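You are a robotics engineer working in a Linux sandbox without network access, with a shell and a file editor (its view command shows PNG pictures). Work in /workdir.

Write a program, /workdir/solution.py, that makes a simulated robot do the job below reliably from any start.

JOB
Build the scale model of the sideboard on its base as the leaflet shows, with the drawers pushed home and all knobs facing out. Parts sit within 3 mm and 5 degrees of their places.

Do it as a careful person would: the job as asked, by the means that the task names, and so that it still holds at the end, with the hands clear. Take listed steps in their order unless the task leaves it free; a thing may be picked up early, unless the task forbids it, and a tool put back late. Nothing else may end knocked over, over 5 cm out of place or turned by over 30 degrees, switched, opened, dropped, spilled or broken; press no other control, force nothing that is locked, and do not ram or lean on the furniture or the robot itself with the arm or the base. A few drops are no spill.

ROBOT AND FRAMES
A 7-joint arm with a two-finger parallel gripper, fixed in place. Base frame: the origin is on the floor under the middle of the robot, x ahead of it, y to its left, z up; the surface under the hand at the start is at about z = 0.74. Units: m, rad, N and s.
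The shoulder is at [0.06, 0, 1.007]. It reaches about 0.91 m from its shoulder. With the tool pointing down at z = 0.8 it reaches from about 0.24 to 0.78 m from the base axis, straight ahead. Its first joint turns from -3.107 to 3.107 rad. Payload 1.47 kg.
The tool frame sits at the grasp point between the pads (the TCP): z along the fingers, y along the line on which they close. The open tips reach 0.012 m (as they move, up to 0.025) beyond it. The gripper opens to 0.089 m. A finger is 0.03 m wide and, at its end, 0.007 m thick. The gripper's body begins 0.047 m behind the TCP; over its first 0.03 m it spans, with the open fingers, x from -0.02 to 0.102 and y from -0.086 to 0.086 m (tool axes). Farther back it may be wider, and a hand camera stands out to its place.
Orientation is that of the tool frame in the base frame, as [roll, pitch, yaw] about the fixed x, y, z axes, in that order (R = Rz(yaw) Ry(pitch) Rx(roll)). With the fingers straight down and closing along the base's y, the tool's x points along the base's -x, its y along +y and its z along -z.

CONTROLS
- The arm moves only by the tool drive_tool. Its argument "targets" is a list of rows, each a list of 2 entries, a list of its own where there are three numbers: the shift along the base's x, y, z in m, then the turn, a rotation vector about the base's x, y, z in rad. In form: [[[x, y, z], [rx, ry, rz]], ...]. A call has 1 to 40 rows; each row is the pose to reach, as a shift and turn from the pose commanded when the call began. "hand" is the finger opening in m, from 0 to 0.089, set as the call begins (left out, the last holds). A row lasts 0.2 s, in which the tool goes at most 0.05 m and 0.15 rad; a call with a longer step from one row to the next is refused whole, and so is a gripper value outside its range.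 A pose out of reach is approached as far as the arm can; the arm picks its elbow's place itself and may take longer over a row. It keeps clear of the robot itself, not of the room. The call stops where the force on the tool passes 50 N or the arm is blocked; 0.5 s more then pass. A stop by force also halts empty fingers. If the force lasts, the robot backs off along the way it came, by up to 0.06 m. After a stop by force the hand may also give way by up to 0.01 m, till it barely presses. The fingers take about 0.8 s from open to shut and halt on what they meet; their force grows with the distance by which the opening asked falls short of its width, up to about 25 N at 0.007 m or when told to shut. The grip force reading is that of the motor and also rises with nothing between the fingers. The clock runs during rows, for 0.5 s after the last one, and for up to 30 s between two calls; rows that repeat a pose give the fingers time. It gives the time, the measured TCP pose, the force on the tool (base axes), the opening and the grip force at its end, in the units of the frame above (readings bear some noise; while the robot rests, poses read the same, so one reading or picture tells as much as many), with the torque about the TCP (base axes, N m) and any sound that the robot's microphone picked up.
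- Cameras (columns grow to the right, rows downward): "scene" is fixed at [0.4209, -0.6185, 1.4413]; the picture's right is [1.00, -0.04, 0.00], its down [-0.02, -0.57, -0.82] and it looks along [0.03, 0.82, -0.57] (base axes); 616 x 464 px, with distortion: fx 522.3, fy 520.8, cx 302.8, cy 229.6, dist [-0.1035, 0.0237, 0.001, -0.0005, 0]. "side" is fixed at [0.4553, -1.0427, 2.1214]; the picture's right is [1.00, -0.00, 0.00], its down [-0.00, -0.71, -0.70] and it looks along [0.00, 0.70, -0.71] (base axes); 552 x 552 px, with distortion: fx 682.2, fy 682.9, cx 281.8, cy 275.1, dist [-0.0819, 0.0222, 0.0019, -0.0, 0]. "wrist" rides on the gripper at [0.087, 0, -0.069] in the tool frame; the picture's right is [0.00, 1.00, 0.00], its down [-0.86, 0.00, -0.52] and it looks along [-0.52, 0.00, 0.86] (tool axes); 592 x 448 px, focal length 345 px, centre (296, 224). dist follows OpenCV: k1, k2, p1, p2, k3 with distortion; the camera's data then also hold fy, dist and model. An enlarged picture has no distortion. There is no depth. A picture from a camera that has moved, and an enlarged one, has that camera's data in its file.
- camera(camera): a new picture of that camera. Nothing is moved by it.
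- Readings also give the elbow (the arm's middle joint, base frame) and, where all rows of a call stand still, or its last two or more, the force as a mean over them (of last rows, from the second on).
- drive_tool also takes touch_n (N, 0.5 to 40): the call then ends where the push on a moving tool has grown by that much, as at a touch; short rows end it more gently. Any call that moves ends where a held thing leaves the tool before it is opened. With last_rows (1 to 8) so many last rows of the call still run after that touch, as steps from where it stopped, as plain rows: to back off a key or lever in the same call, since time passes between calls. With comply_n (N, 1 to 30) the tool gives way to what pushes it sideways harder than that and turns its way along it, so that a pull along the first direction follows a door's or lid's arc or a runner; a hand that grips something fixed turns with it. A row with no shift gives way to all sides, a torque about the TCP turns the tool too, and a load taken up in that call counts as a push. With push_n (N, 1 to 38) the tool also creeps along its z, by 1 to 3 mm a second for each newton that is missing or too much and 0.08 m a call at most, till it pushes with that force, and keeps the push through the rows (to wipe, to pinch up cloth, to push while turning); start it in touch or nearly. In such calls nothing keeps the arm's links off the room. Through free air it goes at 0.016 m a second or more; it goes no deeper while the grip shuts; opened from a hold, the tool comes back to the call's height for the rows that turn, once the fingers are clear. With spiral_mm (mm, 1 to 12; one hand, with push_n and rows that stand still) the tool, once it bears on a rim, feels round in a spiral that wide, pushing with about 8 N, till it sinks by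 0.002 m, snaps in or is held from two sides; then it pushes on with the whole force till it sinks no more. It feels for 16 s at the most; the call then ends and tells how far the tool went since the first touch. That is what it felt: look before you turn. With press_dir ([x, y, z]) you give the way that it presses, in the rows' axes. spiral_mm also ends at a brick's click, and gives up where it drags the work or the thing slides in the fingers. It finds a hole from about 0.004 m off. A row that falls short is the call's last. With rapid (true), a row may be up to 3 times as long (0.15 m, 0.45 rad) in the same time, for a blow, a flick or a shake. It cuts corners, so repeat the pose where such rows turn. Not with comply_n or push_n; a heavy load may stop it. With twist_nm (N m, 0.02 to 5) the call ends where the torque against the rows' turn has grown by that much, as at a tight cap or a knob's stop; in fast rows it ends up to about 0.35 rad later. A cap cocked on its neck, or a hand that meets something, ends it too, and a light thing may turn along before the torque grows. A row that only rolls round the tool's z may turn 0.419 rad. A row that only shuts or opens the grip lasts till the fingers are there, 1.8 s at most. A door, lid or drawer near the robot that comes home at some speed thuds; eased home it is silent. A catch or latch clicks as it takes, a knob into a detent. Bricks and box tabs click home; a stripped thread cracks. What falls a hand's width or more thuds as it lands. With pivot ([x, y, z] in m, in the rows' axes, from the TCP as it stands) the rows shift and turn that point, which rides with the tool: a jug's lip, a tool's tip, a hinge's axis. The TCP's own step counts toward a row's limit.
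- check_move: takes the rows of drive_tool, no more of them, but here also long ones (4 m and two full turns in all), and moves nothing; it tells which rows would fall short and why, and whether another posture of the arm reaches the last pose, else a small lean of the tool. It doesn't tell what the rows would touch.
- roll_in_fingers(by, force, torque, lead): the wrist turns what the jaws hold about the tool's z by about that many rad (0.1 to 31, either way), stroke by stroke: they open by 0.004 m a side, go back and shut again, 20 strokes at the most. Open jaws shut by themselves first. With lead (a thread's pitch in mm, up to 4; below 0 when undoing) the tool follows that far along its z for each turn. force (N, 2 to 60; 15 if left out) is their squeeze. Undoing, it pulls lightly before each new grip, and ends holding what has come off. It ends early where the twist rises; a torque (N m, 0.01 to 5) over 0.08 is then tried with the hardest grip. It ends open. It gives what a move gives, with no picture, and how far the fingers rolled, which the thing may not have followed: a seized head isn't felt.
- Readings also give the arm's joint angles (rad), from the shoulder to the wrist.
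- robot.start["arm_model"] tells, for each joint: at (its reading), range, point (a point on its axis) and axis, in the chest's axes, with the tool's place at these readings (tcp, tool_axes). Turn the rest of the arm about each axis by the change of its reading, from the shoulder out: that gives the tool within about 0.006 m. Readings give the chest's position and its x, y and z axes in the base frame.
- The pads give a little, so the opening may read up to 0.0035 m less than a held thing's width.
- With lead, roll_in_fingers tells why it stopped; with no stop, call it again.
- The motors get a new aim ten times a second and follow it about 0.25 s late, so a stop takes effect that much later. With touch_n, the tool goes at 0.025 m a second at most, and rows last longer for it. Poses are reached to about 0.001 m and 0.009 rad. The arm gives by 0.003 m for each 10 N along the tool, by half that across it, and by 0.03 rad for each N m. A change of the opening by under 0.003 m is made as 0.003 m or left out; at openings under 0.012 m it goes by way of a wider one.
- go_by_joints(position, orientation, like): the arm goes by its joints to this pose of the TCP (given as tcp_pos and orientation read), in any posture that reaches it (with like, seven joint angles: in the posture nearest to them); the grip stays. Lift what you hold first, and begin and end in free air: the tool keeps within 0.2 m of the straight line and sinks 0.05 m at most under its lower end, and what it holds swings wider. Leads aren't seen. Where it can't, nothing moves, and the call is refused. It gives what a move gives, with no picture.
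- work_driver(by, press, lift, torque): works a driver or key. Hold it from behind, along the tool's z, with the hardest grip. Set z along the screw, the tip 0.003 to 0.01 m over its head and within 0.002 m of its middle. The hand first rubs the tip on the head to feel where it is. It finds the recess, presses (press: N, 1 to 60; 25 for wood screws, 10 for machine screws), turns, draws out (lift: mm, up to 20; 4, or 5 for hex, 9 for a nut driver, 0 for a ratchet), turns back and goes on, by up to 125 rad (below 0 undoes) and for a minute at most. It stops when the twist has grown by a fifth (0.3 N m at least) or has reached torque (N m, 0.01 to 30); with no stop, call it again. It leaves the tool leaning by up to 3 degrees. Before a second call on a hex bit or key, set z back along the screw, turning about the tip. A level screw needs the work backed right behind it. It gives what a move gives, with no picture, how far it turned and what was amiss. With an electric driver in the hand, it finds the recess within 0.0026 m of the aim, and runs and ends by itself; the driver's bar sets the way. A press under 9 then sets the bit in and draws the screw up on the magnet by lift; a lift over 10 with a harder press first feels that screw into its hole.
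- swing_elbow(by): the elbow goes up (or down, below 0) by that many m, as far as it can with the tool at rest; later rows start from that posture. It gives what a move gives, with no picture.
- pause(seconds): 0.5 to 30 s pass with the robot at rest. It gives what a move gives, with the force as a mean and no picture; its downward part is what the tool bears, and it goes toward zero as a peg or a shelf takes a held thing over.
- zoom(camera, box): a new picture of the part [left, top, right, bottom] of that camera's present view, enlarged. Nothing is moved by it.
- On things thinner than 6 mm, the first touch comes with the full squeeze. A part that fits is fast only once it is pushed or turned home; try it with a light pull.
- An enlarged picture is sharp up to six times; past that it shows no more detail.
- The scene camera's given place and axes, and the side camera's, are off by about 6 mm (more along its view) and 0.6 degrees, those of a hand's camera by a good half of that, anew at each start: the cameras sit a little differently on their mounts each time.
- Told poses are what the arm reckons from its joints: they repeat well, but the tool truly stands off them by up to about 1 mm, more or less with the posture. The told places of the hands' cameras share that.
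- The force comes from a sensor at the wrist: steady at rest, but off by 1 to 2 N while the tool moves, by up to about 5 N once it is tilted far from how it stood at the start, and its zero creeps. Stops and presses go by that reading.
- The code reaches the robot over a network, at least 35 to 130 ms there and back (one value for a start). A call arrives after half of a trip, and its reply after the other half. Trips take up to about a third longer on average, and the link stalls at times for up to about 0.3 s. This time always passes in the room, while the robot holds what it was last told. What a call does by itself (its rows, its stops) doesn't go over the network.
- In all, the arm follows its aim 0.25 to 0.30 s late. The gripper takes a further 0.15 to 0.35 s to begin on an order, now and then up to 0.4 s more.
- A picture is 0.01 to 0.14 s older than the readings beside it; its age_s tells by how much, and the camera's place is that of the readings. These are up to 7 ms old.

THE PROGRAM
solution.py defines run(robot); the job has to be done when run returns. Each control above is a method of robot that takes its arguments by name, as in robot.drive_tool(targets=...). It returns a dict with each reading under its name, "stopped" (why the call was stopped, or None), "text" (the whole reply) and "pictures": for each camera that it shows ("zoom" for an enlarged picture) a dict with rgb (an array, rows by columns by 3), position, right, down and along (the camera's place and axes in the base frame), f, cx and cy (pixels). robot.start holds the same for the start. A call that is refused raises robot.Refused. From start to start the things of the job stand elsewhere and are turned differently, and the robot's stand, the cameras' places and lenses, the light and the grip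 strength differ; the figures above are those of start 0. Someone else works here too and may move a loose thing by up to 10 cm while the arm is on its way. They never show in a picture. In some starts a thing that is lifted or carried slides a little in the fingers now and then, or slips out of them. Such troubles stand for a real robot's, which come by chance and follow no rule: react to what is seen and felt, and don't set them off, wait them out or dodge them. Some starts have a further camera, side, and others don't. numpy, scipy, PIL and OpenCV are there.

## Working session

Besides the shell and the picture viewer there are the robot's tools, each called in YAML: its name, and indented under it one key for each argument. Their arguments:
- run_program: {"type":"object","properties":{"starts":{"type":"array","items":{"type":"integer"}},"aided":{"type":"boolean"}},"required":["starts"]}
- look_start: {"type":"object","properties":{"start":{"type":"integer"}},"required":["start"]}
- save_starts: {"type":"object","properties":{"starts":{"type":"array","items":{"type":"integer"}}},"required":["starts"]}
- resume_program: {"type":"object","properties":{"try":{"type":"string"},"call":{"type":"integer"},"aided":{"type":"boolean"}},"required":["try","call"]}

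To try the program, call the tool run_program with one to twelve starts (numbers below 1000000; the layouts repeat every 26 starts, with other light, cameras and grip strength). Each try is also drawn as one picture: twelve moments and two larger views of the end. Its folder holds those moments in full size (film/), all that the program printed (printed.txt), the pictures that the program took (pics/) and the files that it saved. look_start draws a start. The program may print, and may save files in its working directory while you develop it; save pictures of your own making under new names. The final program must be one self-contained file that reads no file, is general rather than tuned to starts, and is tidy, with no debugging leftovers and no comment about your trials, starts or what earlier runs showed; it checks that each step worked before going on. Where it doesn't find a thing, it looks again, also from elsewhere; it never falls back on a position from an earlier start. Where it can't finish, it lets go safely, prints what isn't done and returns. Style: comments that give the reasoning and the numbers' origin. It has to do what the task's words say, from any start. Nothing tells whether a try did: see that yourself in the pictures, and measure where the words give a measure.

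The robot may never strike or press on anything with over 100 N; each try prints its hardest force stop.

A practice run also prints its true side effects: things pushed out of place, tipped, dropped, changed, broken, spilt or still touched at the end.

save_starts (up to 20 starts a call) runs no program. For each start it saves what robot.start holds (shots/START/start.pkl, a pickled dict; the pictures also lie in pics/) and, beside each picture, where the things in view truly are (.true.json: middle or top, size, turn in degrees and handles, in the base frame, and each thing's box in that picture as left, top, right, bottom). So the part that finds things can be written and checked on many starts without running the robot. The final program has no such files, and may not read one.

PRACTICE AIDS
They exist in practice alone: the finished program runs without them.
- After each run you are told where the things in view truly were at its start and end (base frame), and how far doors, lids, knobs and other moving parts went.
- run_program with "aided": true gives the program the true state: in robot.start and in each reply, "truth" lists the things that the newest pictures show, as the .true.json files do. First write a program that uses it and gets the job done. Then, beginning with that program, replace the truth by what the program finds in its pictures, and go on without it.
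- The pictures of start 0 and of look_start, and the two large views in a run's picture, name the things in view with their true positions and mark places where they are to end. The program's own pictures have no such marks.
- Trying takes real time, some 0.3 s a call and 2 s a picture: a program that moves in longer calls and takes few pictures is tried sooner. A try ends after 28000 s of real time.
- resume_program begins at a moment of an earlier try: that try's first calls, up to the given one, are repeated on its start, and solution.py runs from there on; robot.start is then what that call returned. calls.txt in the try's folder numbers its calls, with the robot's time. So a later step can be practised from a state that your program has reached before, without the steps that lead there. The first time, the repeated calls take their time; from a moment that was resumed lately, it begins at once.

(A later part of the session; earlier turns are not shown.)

View /workdir/v/a.png

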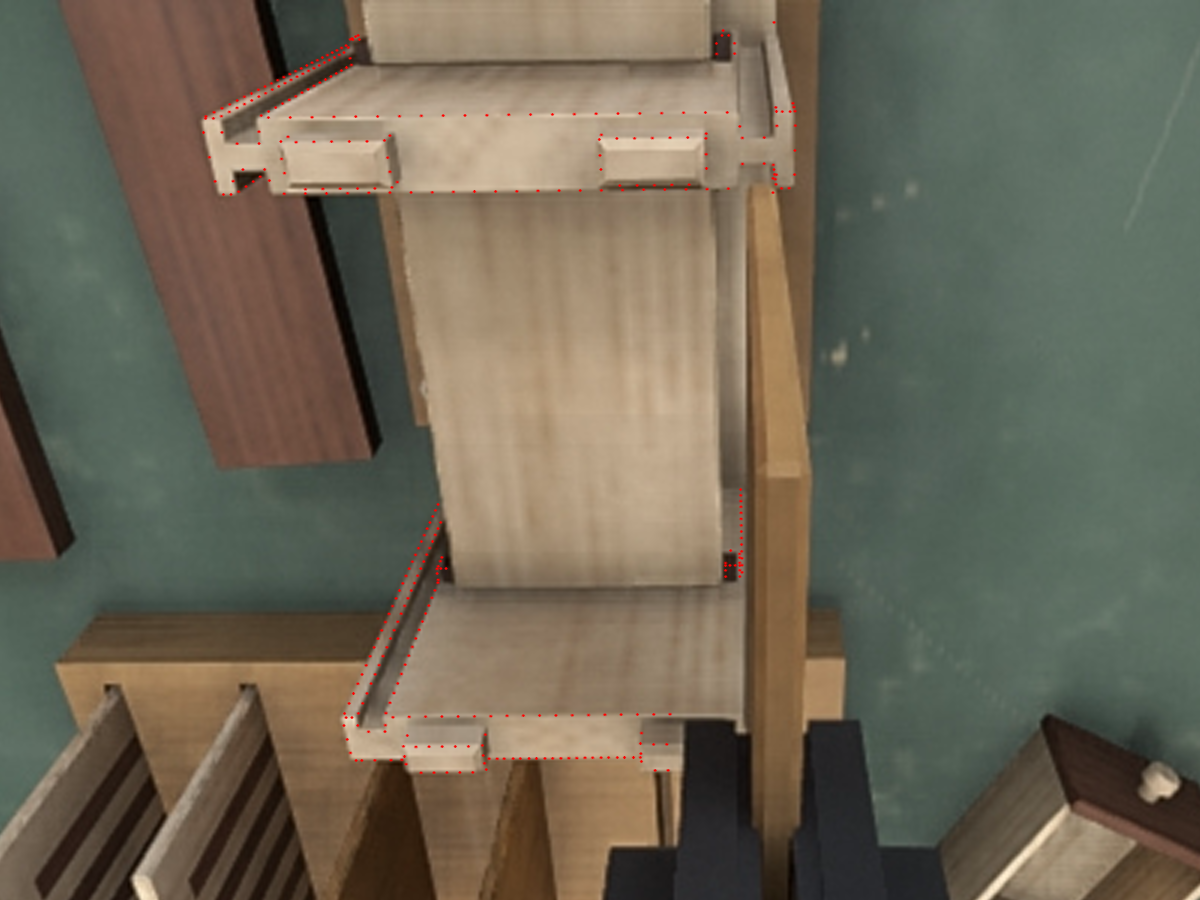

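```bash
cd /workdir && ls && wc -l src/*.py
```

```text
build.sh
dev
log.txt
mont.py
pics
runs
shots
solution.py
src
start0
v
   261 src/a_geom.py
   384 src/b_vision.py
   286 src/c_arm.py
   226 src/d_kit.py
   348 src/e_bench.py
   689 src/f_job.py
  2194 total
```

```bash
cd /workdir && cat src/a_geom.py src/b_vision.py
```

```text
"""Builds the scale model of the sideboard as its leaflet shows.

Every part is known as a set of boxes. A part is located by laying the edges of those boxes
over the edges in the hand camera's pictures: where it lies, again just before the fingers
close, in the hand over its place, and once more when it has been let go. The same boxes keep
the hand clear of everything on the bench. Parts go in by touch, and the depth that they reach
tells whether they are seated.

Lengths are in mm and poses are 4 x 4 matrices; metres appear only in the calls to the robot.
The model's frame stands on the middle of its base: x to the right as seen from the front,
y to the back, z up. The front is the side that faces the robot, as the leaflet does.
"""
import contextlib
import functools
import itertools

import cv2
import numpy as np
from scipy.spatial import cKDTree
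from scipy.spatial.transform import Rotation

TABLE = 740.0
X, Y, Z = np.eye(3)


class Trouble(Exception):
    """A step did not work out; the message says which and how."""


# ---------------------------------------------------------------------------- poses

def pose(shift=(0, 0, 0), turn=(0, 0, 0)):
    """A pose from a shift and a rotation vector."""
    result = np.eye(4)
    result[:3, :3] = cv2.Rodrigues(np.array(turn, float))[0]
    result[:3, 3] = shift
    return result


def spin(axis, degrees):
    return pose(turn=np.radians(degrees) * np.asarray(axis, float))


def inverse(frame):
    return np.linalg.inv(frame)


def apply(frame, points):
    return np.asarray(points, float) @ frame[:3, :3].T + frame[:3, 3]


def shifted(frame, shift):
    """The pose moved along the robot's axes."""
    return pose(shift) @ frame


def turn_of(frame):
    return Rotation.from_matrix(frame[:3, :3]).as_rotvec()


def angle_between(first, second):
    return np.degrees(np.linalg.norm(turn_of(first @ inverse(second))))


def distance(first, second):
    return np.linalg.norm(first[:3, 3] - second[:3, 3])


def turned(frame, point, axis, degrees):
    """The pose turned about an axis through a point."""
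    return pose(point) @ spin(axis, degrees) @ pose(-point) @ frame


def line(start, goal, step):
    """Poses along a straight line, up to step apart and within the 0.15 rad that a row may turn."""
    turn = turn_of(goal @ inverse(start))
    count = int(np.ceil(max(distance(goal, start) / step, np.linalg.norm(turn) / 0.14, 1)))
    return [pose(start[:3, 3] + share * (goal - start)[:3, 3], share * turn) @ pose(turn=turn_of(start))
            for share in np.arange(1, count + 1) / count]


def heading(vector):
    return np.degrees(np.arctan2(vector[1], vector[0]))


def wrapped(degrees):
    return (degrees + 180.0) % 360.0 - 180.0


# ---------------------------------------------------------------------------- shapes

def block(x, y, z, chamfer=0.2, upright_chamfer=None):
    """A box; each extent is a width about zero or a pair of limits.

    Edges that are not chamfered are rounded by about 0.2 mm. A chamfer of None marks a box
    that only stands in for a round thing and has no edges to look for.
    """
    limits = np.array([sorted(e) if np.ndim(e) else (-e / 2, e / 2) for e in (x, y, z)], float)
    return limits[:, 0], limits[:, 1], chamfer, chamfer if upright_chamfer is None else upright_chamfer


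class Solids:
    """Boxes somewhere in the room, as things that hide others or stand in the way."""

    def __init__(self, axes=(), centres=(), halves=()):
        self.axes = np.reshape(axes, (-1, 3, 3))
        self.centres = np.reshape(centres, (-1, 3))
        self.halves = np.reshape(halves, (-1, 3))

    @classmethod
    def of(cls, blocks):
        low, high = (np.array([b[k] for b in blocks]) for k in (0, 1))
        return cls([np.eye(3)] * len(low), (low + high) / 2, (high - low) / 2)

    def __add__(self, other):
        return Solids(np.r_[self.axes, other.axes], np.r_[self.centres, other.centres],
                      np.r_[self.halves, other.halves])

    def at(self, frame):
        return Solids(frame[:3, :3] @ self.axes, apply(frame, self.centres), self.halves)

    def grown(self, margin):
        return Solids(self.axes, self.centres, self.halves + margin)

    def corners(self):
        signs = np.array(list(itertools.product((-1, 1), repeat=3)))
        return self.centres[:, None] + np.einsum("mij,mkj->mki", self.axes, self.halves[:, None] * signs)

    def span(self, direction):
        """The least and the greatest coordinate along a direction."""
        along = self.corners() @ direction
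        return along.min(), along.max()

    def local(self, points):
        """The points in the frame of each box, by box and point."""
        return (points[None] - self.centres[:, None]) @ self.axes

    def contain(self, points):
        return (np.abs(self.local(points)) <= self.halves[:, None]).all(2).any(0)

    def hide(self, points, eyes):
        """For each point, whether a box cuts the line from it to the eye."""
        start = self.local(points)
        way = self.local(np.atleast_2d(eyes)) - start
        way[np.abs(way) < 1e-9] = 1e-9
        first, second = ((s * self.halves[:, None] - start) / way for s in (-1, 1))
        enter, leave = np.minimum(first, second).max(2), np.maximum(first, second).min(2)
        return ((enter < leave) & (leave > 0) & (enter < 1)).any(0)

    def gap(self, other, enough=60.0):
        """The least gap between the two sets, from their separating axes; below 0 they overlap."""
        between = other.centres[None] - self.centres[:, None]
        radii = np.linalg.norm(self.halves, axis=1)[:, None] + np.linalg.norm(other.halves, axis=1)
        i, j = np.nonzero(np.linalg.norm(between, axis=2) - radii < enough)
        if not len(i):
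            return enough
        mine, theirs = self.axes[i].transpose(0, 2, 1), other.axes[j].transpose(0, 2, 1)
        crossed = np.cross(mine[:, :, None], theirs[:, None]).reshape(-1, 9, 3)
        length = np.linalg.norm(crossed, axis=2, keepdims=True)
        crossed = np.where(length > 1e-3, crossed / np.maximum(length, 1e-3), mine[:, :1])
        axes = np.concatenate([mine, theirs, crossed], axis=1)
        apart = (np.abs(axes @ between[i, j, :, None]) - np.abs(axes @ self.axes[i]) @ self.halves[i, :, None]
                 - np.abs(axes @ other.axes[j]) @ other.halves[j, :, None])
        return min(enough, apart.max(1).min())


class Shape:
    """A rigid thing made of boxes, with points spread along its outer edges.

    Holes are sunk into it and marks are painted on it; both only add edges.
    """

    def __init__(self, blocks, holes=(), marks=(), spacing=3.0):
        self.solids = Solids.of(blocks)
        filled, hollow = Solids.of([*blocks, *marks]), Solids.of(holes)
        quadrants = np.array(list(itertools.product((-1, 1), repeat=2)))
        found = {}
        for low, high, *chamfers in [*blocks, *holes, *marks]:
            for axis in range(3 if chamfers[0] is not None else 0):
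                across = np.delete(np.eye(3), axis, axis=0)
                length, chamfer = high[axis] - low[axis], chamfers[axis == 2]
                count = max(2, round(length / spacing))
                for quadrant in quadrants if length > 0.5 else ():
                    points = np.tile(np.where(quadrant @ across > 0, high, low), (count, 1))
                    points[:, axis] = low[axis] + chamfer + (length - 2 * chamfer) * (np.arange(count) + 0.5) / count
                    # An outer edge has wood in just one of the four quadrants round it.
                    probes = points + 0.1 * (quadrants @ across)[:, None]
                    wood = np.array([filled.contain(p) & ~hollow.contain(p) for p in probes])
                    for k in np.flatnonzero(wood.sum(0) == 1):
                        normals = -quadrants[wood[:, k].argmax()][:, None] * across
                        found[tuple(points[k].round(1))] = (points[k], np.eye(3)[axis], normals, chamfer, length)
        self.points, self.tangents, self.normals, self.chamfers, lengths = map(np.array, zip(*found.values()))
        # Short edges fix what long ones leave free, so they must not be outvoted.
        self.weights = np.minimum(1.0, np.sqrt(12.0 / lengths))

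    @classmethod
    def joined(cls, members):
        """Several shapes, each with its pose, to be fitted as one."""
        whole = cls.__new__(cls)
        whole.solids = sum((shape.solids.at(frame) for shape, frame in members), Solids())
        whole.points = np.concatenate([apply(frame, shape.points) for shape, frame in members])
        whole.tangents = np.concatenate([shape.tangents @ frame[:3, :3].T for shape, frame in members])
        whole.normals = np.concatenate([shape.normals @ frame[:3, :3].T for shape, frame in members])
        whole.chamfers = np.concatenate([shape.chamfers for shape, _ in members])
        whole.weights = np.concatenate([shape.weights for shape, _ in members])
        return whole


class Thing:
    """A shape at a pose in the robot's frame."""

    def __init__(self, shape, frame):
        self.shape, self.frame = shape, frame

    def solids(self):
        return self.shape.solids.at(self.frame)


def solids_of(things):
    return sum((thing.solids() for thing in things), Solids())


# ---------------------------------------------------------------------------- the hand

WIDEST = 89.0
# The camera's nominal mount in the tool frame: columns are its right, down and along.
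MOUNT = pose((86.7, 0, -69.3), (0, -np.arcsin(0.517), 0)) @ spin(Z, 90)


def tip_reach(opening):
    """How far the tips lie beyond the TCP: the fingers swing on 55 mm links (fitted by touch)."""
    return np.sqrt(55.0 ** 2 - (opening / 2 - 10) ** 2) - 30.0


def fingers(opening):
    """Pads, their backing, knuckles and links in the tool frame, from pictures of the hand."""
    tip, blocks = tip_reach(opening), []
    for side in (-1, 1):
        for width, thickness, near, far in ((30, 7, 0, 38), (17, 13, 7, 50), (26, 20, 36, 55), (24, 36, 46, 60),
                                            (24, min(50, 86.5 - opening / 2), 58, 110)):
            blocks.append(block(width, (side * opening / 2, side * (opening / 2 + thickness)), (tip - far, tip - near)))
    return Solids.of(blocks)


# Palm, gripper with wrist, and the camera on its bracket.
HAND_BODY = Solids.of([block(46, 100, (-85, -47)), block((-60, 45), 100, (-290, -85)), block((45, 112), 50, (-140, -47))])


def hand(opening):
    return fingers(opening) + HAND_BODY


def touching(tool, way, opening, solids):
    """The tool, moved along the way to where its fingers, coming from afar, first touch the solids."""
    tool, tips = shifted(tool, -150 * way), fingers(opening)
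    for _ in range(80):
        gap = tips.at(tool).gap(solids)
        if gap < 0.02:
            break
        tool = shifted(tool, gap * way)
    return tool
# ---------------------------------------------------------------------------- pictures

def edge_field(image):
    """Edge direction (as a doubled angle) times a strength that saturates at 1.

    Gradients count relative to the brightness, so that shade and exposure matter little. Steps
    under about 3 % a pixel, such as wood grain and noise, stay weak.
    """
    image = cv2.GaussianBlur(image, (0, 0), 0.7)
    scale = 8 * (image.mean(2, keepdims=True) + 40)
    gx, gy = cv2.Sobel(image, cv2.CV_32F, 1, 0) / scale, cv2.Sobel(image, cv2.CV_32F, 0, 1) / scale
    xx, yy, xy = (gx * gx).mean(2), (gy * gy).mean(2), (gx * gy).mean(2)
    field = np.dstack([xx - yy, 2 * xy]) / (xx + yy + 0.03 ** 2)[..., None]
    return cv2.GaussianBlur(field.astype(np.float32), (0, 0), 0.6)


def doubled(normals):
    return np.stack([normals[..., 0] ** 2 - normals[..., 1] ** 2, 2 * normals[..., 0] * normals[..., 1]], axis=-1)


def told_camera(picture):
    frame = np.eye(4)
    frame[:3, :3] = Rotation.from_matrix(np.c_[picture["right"], picture["down"], picture["along"]]).as_matrix()
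    frame[:3, 3] = 1000 * np.asarray(picture["position"])
    return frame


class Lens:
    """How the camera really sits, as a correction to its told pose; shared by all views."""

    def __init__(self):
        self.offset = np.eye(4)


class View:
    """One picture; robot holds the parts of the robot that may be in its way."""

    def __init__(self, picture, lens, robot=Solids()):
        self.image = picture["rgb"].astype(np.float32)
        self.size = np.array(self.image.shape[1::-1])
        self.focal, self.centre = picture["f"], np.array([picture["cx"], picture["cy"]])
        self.told, self.lens, self.robot = told_camera(picture), lens, robot

    @property
    def camera(self):
        return self.told @ self.lens.offset

    def pixels(self, seen):
        """Array coordinates of points that are given in the camera's frame."""
        return seen[..., :2] / np.maximum(seen[..., 2:], 1.0) * self.focal + self.centre - 0.5

    def shows(self, points, blockers):
        seen = apply(inverse(self.camera), points)
        pixels = self.pixels(seen)
        shown = (seen[:, 2] > 10) & (pixels > 3).all(1) & (pixels < self.size - 4).all(1)
        shown[shown] = ~(blockers + self.robot).hide(points[shown], self.camera[:3, 3])
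        return shown

    def colours(self, points):
        where = self.pixels(apply(inverse(self.camera), points)).astype(np.float32)
        return cv2.remap(self.image, where[None], None, cv2.INTER_LINEAR)[0]

    def edges(self, shape, frame, blockers):
        """The shape's edge points that show: their places on it, normals in the picture, weights."""
        to_camera = inverse(self.camera) @ frame
        towards = inverse(to_camera)[:3, 3] - shape.points
        towards /= np.linalg.norm(towards, axis=1, keepdims=True)
        facing = np.einsum("nkj,nj->nk", shape.normals, towards)
        use = (facing.max(1) > 0.03) & (np.abs((towards * shape.tangents).sum(1)) < 0.985)
        outside = shape.points + 0.25 * shape.normals.sum(1)
        use[use] = self.shows(apply(frame, outside[use]), blockers + shape.solids.at(frame))
        normals, facing = shape.normals[use], facing[use]
        # A chamfer has two edges. The one that shows best is the outline, or else the one
        # beside the face that looks up less, since the light comes from above.
        lit = normals @ frame[2, :3]
        outline = facing.min(1) < 0
        darker = np.where(np.abs(lit[:, 0] - lit[:, 1]) > 0.3, lit.argmin(1), facing.argmin(1))
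        on_face = np.where(outline, np.where(facing.sum(1) > 0, facing.argmin(1), facing.argmax(1)), darker)
        points = shape.points[use] - shape.chamfers[use, None] * normals[np.arange(len(normals)), 1 - on_face]
        along = self.pixels(apply(to_camera, points + shape.tangents[use])) - self.pixels(apply(to_camera, points))
        along /= np.linalg.norm(along, axis=1, keepdims=True) + 1e-9
        return points, along[:, ::-1] * (1, -1), shape.weights[use]

    def crossings(self, seen, normals, reach):
        """The four strongest picture edges within reach (mm) of each point, along its normal."""
< truncated lines 347-398 >
        middle = np.clip((low + high) / 2, half, whole.size - half)
        box = np.r_[middle - half, middle + half].round().astype(int).tolist()
        return self.robot.zoom(camera=self.name, box=box)["pictures"]["zoom"]


# ---------------------------------------------------------------------------- fitting shapes

class Fit:
    """A fitted pose; score is the share of the shown edges that the pictures bear out."""

    def __init__(self, frame, score=0.0, shown=0.0):
        self.frame, self.score, self.shown = frame, score, shown

    @property
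    def evidence(self):
        """Borne edges count for the fit and missed ones against it; chance bears out up to half."""
        return self.shown * (self.score - 0.55)


def leeway(x, y, z, about_x, about_y, about_z):
    """Spreads of a pose in mm and degrees, as a vector in mm and radians."""
    return np.r_[x, y, z, np.radians([about_x, about_y, about_z])]


def refine(views, shape, start, spread, blockers, pivot=None, reaches=(2.0, 1.0, 0.6), calibrate=False):
    """Moves the shape until its edges lie on those in the pictures.

    spread is how far it may be from start, along and about the axes of pivot (the robot's axes
    at the shape's origin by default). With calibrate, the camera's seat is fitted as well.
    """
    pivot = pose(start[:3, 3]) if pivot is None else pivot
    seat = leeway(5, 5, 5, 0.6, 0.6, 0.6) if calibrate else np.full(6, 1e-6)
    prior = np.diag(1 / np.r_[spread, seat] ** 2)
    lens, first_seat = views[0].lens, views[0].lens.offset
    change, frame = np.zeros(12), start
    for reach in reaches:
        found = []
        for view in views:
            points, normals, weights = view.edges(shape, frame, blockers)
            if len(points) > 3:
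                seen = apply(inverse(view.camera) @ frame, points)
                found.append((view, points, normals, weights, *view.crossings(seen, normals, reach)))
        if not found:
            return Fit(start)
        for width in reach * np.array([0.6, 0.5, 0.4, 0.3, 0.25]):
            normal, right, borne, shown = prior.copy(), -prior @ change, 0.0, 0.0
            for view, points, normals, weights, places, strengths in found:
                seen = apply(inverse(view.camera) @ frame, points)
                pixel = seen[:, 2:] / view.focal
                misses = (places - (view.pixels(seen) * normals).sum(1, keepdims=True)) * pixel
                trust = strengths / (1 + (misses / np.maximum(width, 0.7 * pixel)) ** 2) ** 2
                pick = np.arange(len(points)), trust.argmax(1)
                # Errors along one edge are alike, so each point is given a generous 0.3 mm.
                weight = weights * trust[pick] / (0.3 ** 2 + pixel[:, 0] ** 2)
                slope = np.c_[normals, -(normals * seen[:, :2]).sum(1) / seen[:, 2]]
                pivoted = slope @ (inverse(view.camera) @ pivot)[:3, :3]
                lever = apply(inverse(pivot) @ frame, points) - change[:3]
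                rows = np.c_[pivoted, np.cross(lever, pivoted), -slope, -np.cross(seen, slope)]
                normal += rows.T @ (weight[:, None] * rows)
                right += rows.T @ (weight * misses[pick])
                hit = (np.abs(misses) < np.maximum(0.4, pixel)) * np.minimum(1.0, 2 * strengths)
                borne, shown = borne + weights @ hit.max(1), shown + weights.sum()
            change += np.linalg.solve(normal, right)
            frame = pivot @ pose(change[:3], change[3:6]) @ inverse(pivot) @ start
            if calibrate:
                lens.offset = first_seat @ pose(change[6:9], change[9:])
    return Fit(frame, borne / shown, shown)


def search(views, shape, start, spans, blockers, pivot=None, step=1.0, keep=3):
    """Tries a grid of poses within spans of start (as in refine) and gives the best distinct ones."""
    pivot = pose(start[:3, 3]) if pivot is None else pivot
    to_pivot = inverse(pivot) @ start
    seen = [(view, *view.edges(shape, start, blockers)) for view in views]
    seen = [entry for entry in seen if len(entry[1]) > 3]
    if not seen:
        return []
    lever = np.linalg.norm(apply(to_pivot, np.concatenate([entry[1] for entry in seen])), axis=1)
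    steps = np.r_[[step] * 3, [1.5 * step / np.percentile(lever, 85)] * 3]
    grids = [s * np.arange(-int(span / s), int(span / s) + 1) for span, s in zip(spans, steps)]
    shifts = np.array(list(itertools.product(*grids[:3])))
    turns = np.array(list(itertools.product(*grids[3:])))
    scores = np.zeros((len(turns), len(shifts)))
    for view, *edges in seen:
        points, normals, weights = (column[::len(edges[0]) // 250 + 1] for column in edges)
        to_camera = inverse(view.camera) @ pivot
        points = apply(to_pivot, points)
        shrink = min(1.0, 1.3 / step * np.median(apply(to_camera, points)[:, 2]) / view.focal)
        field = edge_field(cv2.resize(view.image, None, fx=shrink, fy=shrink, interpolation=cv2.INTER_AREA))
        wanted = doubled(normals) * weights[:, None]
        for k, turn in enumerate(turns):
            moved = apply(to_camera @ pose(turn=turn), points) + (shifts @ to_camera[:3, :3].T)[:, None]
            where = ((view.pixels(moved) + 0.5) * shrink - 0.5).astype(np.float32)
            scores[k] += np.einsum("snk,nk->s", cv2.remap(field, where, None, cv2.INTER_LINEAR), wanted)
    best = []
    for index in np.argsort(-scores, axis=None)[:300]:
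        change = np.r_[shifts[index % len(shifts)], turns[index // len(shifts)]]
        if len(best) < keep and all(np.abs((change - other) / steps).max() > 2.5 for other in best):
            best.append(change)
    return [pivot @ pose(change[:3], change[3:]) @ to_pivot for change in best]


def locate(views, shape, start, spans, spread, blockers, pivot=None, step=1.0):
    """Search, then refine; gives the fit that the pictures bear out best."""
    guesses = search(views, shape, start, spans, blockers, pivot, step)
    fits = [refine(views, shape, guess, spread, blockers, pivot, (2 * step, 1.0, 0.6)) for guess in guesses]
    return max(fits, key=lambda fit: fit.score, default=Fit(start))


class Strays:
    """The edges in a set of views that none of the known things accounts for."""

    def __init__(self, views, middle, known):
        self.views, self.fields, self.scales, self.known = views, [], [], solids_of(known)
        for view in views:
            # At 1.5 mm a pixel, a board's two faces still have an edge each.
            scale = min(1.0, np.linalg.norm(middle - view.camera[:3, 3]) / view.focal / 1.5)
            field = edge_field(cv2.resize(view.image, None, fx=scale, fy=scale, interpolation=cv2.INTER_AREA))
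            explained = np.zeros(field.shape[:2], np.uint8)
            for thing in known:
                points = view.edges(thing.shape, thing.frame, self.known)[0]
                for pixel in (view.pixels(apply(inverse(view.camera) @ thing.frame, points)) + 0.5) * scale:
                    cv2.circle(explained, pixel.astype(int).tolist(), 2, 1, -1)
            self.fields.append(field * (explained == 0)[..., None])
            self.scales.append(scale)

    def sample(self, points, blur):
        """For each view: its camera's axes, the points as it sees them, and the edge field there."""
        for view, field, scale in zip(self.views, self.fields, self.scales):
            seen = apply(inverse(view.camera), points)
            where = ((view.pixels(seen) + 0.5) * scale - 0.5).astype(np.float32)
            yield view.camera[:3, :3], seen, cv2.remap(cv2.GaussianBlur(field, (0, 0), blur), where, None, cv2.INTER_LINEAR)

    def lines(self, points, count):
        """Those of the points that most surely lie on an edge, and its direction at each.

        An edge in a picture puts the true one in a plane through the camera. On a true edge the
        planes of all views share one direction.
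        """
        spread = 0.0
        for axes, seen, value in self.sample(points, 0.5):
            angle = np.arctan2(value[..., 1], value[..., 0]) / 2
            normals = np.dstack([np.cos(angle), np.sin(angle)])
            planes = np.dstack([normals, -(normals * seen[..., :2]).sum(2) / seen[..., 2]]) @ axes.T
            spread = spread + np.einsum("mn,mni,mnj->mnij", np.linalg.norm(value, axis=2) / (planes ** 2).sum(2), planes, planes)
        spread, points = spread.reshape(-1, 3, 3), points.reshape(-1, 3)
        strong = np.argsort(-np.trace(spread, axis1=1, axis2=2))[:10 * count]
        strong = strong[~self.known.grown(1.0).contain(points[strong])]
        sizes, directions = np.linalg.eigh(spread[strong])
        best = np.argsort(sizes @ (10, -2, -1))[:count]
        return points[strong[best]], directions[best, :, 0]

    def support(self, shape, turns, shifts, blur):
        """How well a box lies on them at each pose. It needs edges that run two ways, in several views."""
        sample = np.linspace(0, len(shape.points) - 1, 64).astype(int)
        axes, total = turns.as_matrix().transpose(0, 2, 1), 0.0
        for camera, seen, value in self.sample(shape.points[sample] @ axes + shifts[:, None], blur):
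            ahead = shape.tangents[sample] @ axes @ camera
            along = ahead[..., :2] - seen[..., :2] * ahead[..., 2:] / seen[..., 2:]
            total = total - (value * doubled(along)).sum(2) / ((along ** 2).sum(2) + 0.05)
        ways = np.sqrt(np.maximum(total, 0) ** 2 @ shape.tangents[sample])
        return ways.sum(1) ** 2 - (ways ** 2).sum(1)

    def poses(self, shape, low, high, allowed):
        """Likely poses of a box that lies any way round between the corners low and high.

        Each first guess has one of its edges on a found line. The better ones climb by small changes.
        """
        random = np.random.default_rng(0)
        points, directions = self.lines(random.uniform(low, high, (800, 1000, 3)), 3000)
        found, edge = random.integers(len(points), size=60000), random.integers(len(shape.points), size=60000)
        between = np.cross(shape.tangents[edge], directions[found])
        between *= (np.arccos((shape.tangents[edge] * directions[found]).sum(1)) / np.linalg.norm(between, axis=1))[:, None]
        turns = Rotation.from_rotvec(directions[found] * random.uniform(0, 2 * np.pi, (len(found), 1))) * Rotation.from_rotvec(between)
        shifts = points[found] - turns.apply(shape.points[edge])
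        for keep, brood, blur, step in ((1500, 1, 2.0, 0), (300, 20, 1.6, 5), (100, 60, 1.2, 4), (40, 100, 0.8, 3), (40, 100, 0.6, 1.5)):
            parents = np.repeat(np.arange(len(shifts)), brood)
            # Steps come in all sizes, and the first child of each parent is its copy.
            size = step * random.uniform(size=(len(parents), 1)) * (np.arange(len(parents)) % brood > 0)[:, None]
            turns = turns[parents] * Rotation.from_rotvec(size * random.normal(0, 0.025, (len(parents), 3)))
            shifts = shifts[parents] + size * random.normal(size=(len(parents), 3))
            scores = np.concatenate([self.support(shape, turns[k:k + 6000], shifts[k:k + 6000], blur)
                                     for k in range(0, len(shifts), 6000)])
            chosen = []
            for k in (brood * np.arange(len(scores) // brood) + scores.reshape(-1, brood).argmax(1))[
                    np.argsort(-scores.reshape(-1, brood).max(1))]:
                crowd = (np.linalg.norm(shifts[chosen] - shifts[k], axis=1) < 8).sum()
                if crowd <= keep // 100 and allowed(pose(shifts[k], turns[int(k)].as_rotvec())):
                    chosen.append(k)
                    if len(chosen) == keep:
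                        break
            turns, shifts = turns[chosen], shifts[chosen]
        return [pose(shift, turn) for shift, turn in zip(shifts, turns.as_rotvec())]


class Plan:
    """A rectangle of the bench in which shapes are looked for at any place and heading."""

    PIXEL = 2.0

    def __init__(self, views, frame, xs, ys):
        self.views, self.frame, self.fields = views, frame, {}
        self.size = (int((xs[1] - xs[0]) / self.PIXEL), int((ys[1] - ys[0]) / self.PIXEL))
        self.ground = np.c_[self.PIXEL * frame[:2, :2], apply(frame, (xs[0], ys[0], 0))[:2]]

    def field(self, height):
        """Edges at this height agree between the views; those at other heights smear out."""
        if height not in self.fields:
            plans = [view.plan(self.ground, self.size, height) for view in self.views]
            total = sum(edge_field(image) * valid[..., None] for image, valid in plans)
            count = np.maximum(sum(valid for _, valid in plans), 1)[..., None]
            self.fields[height] = cv2.GaussianBlur((total / count).astype(np.float32), (0, 0), 0.8)
        return self.fields[height]

    def candidates(self, shape, rest, count, headings=360):
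        """The likeliest poses of the shape when it rests as in rest, by the edges of its top faces."""
        points, tangents = apply(rest, shape.points), shape.tangents @ rest[:3, :3].T
        above = apply(rest, shape.points + 0.25 * shape.normals.sum(1))
        top = ((shape.normals @ rest[2, :3]).max(1) > 0.4) & (np.abs(tangents[:, 2]) < 0.2)
        top &= ~shape.solids.at(rest).hide(above, above + 500 * Z) & (points[:, 2] > TABLE + 2)
        levels = []
        while top.any() and len(levels) < 2:
            level = max((top & (np.abs(points[:, 2] - z) < 5.5) for z in np.unique(points[top, 2].round())), key=np.sum)
            if not levels or level.sum() > 0.3 * levels[0].sum():
                levels.append(level)
            top &= ~level
        radius = np.linalg.norm(points[:, :2], axis=1).max()
        half = int(radius / self.PIXEL) + 2
        best, best_heading = np.full(self.size[::-1], -1.0), np.zeros(self.size[::-1])
        for angle in np.linspace(0, headings, int(np.radians(headings) * radius / 4.0), endpoint=False):
            turn, score = spin(Z, angle)[:2, :2], 0.0
            for level in levels:
                kernel = np.zeros((2 * half + 1, 2 * half + 1, 2), np.float32)
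                cells = np.round(points[level, :2] @ turn.T / self.PIXEL).astype(int) + half
                np.add.at(kernel, (cells[:, 1], cells[:, 0]), -doubled(tangents[level, :2] @ turn.T))
                field = self.field(round(np.median(points[level, 2])))
                score = score + sum(cv2.filter2D(field[..., k], -1, kernel[..., k], borderType=cv2.BORDER_CONSTANT)
                                    for k in (0, 1))
            best_heading[score > best] = angle
            best = np.maximum(best, score)
        peaks = np.argwhere((best == cv2.dilate(best, np.ones((7, 7)))) & (best > 0))
        peaks = sorted(peaks, key=lambda peak: -best[tuple(peak)])[:count]
        offset = heading(self.frame[:3, 0])
        return [pose((*self.ground @ (column, row, 1), 0)) @ spin(Z, offset + best_heading[row, column]) @ rest
                for row, column in peaks]
```

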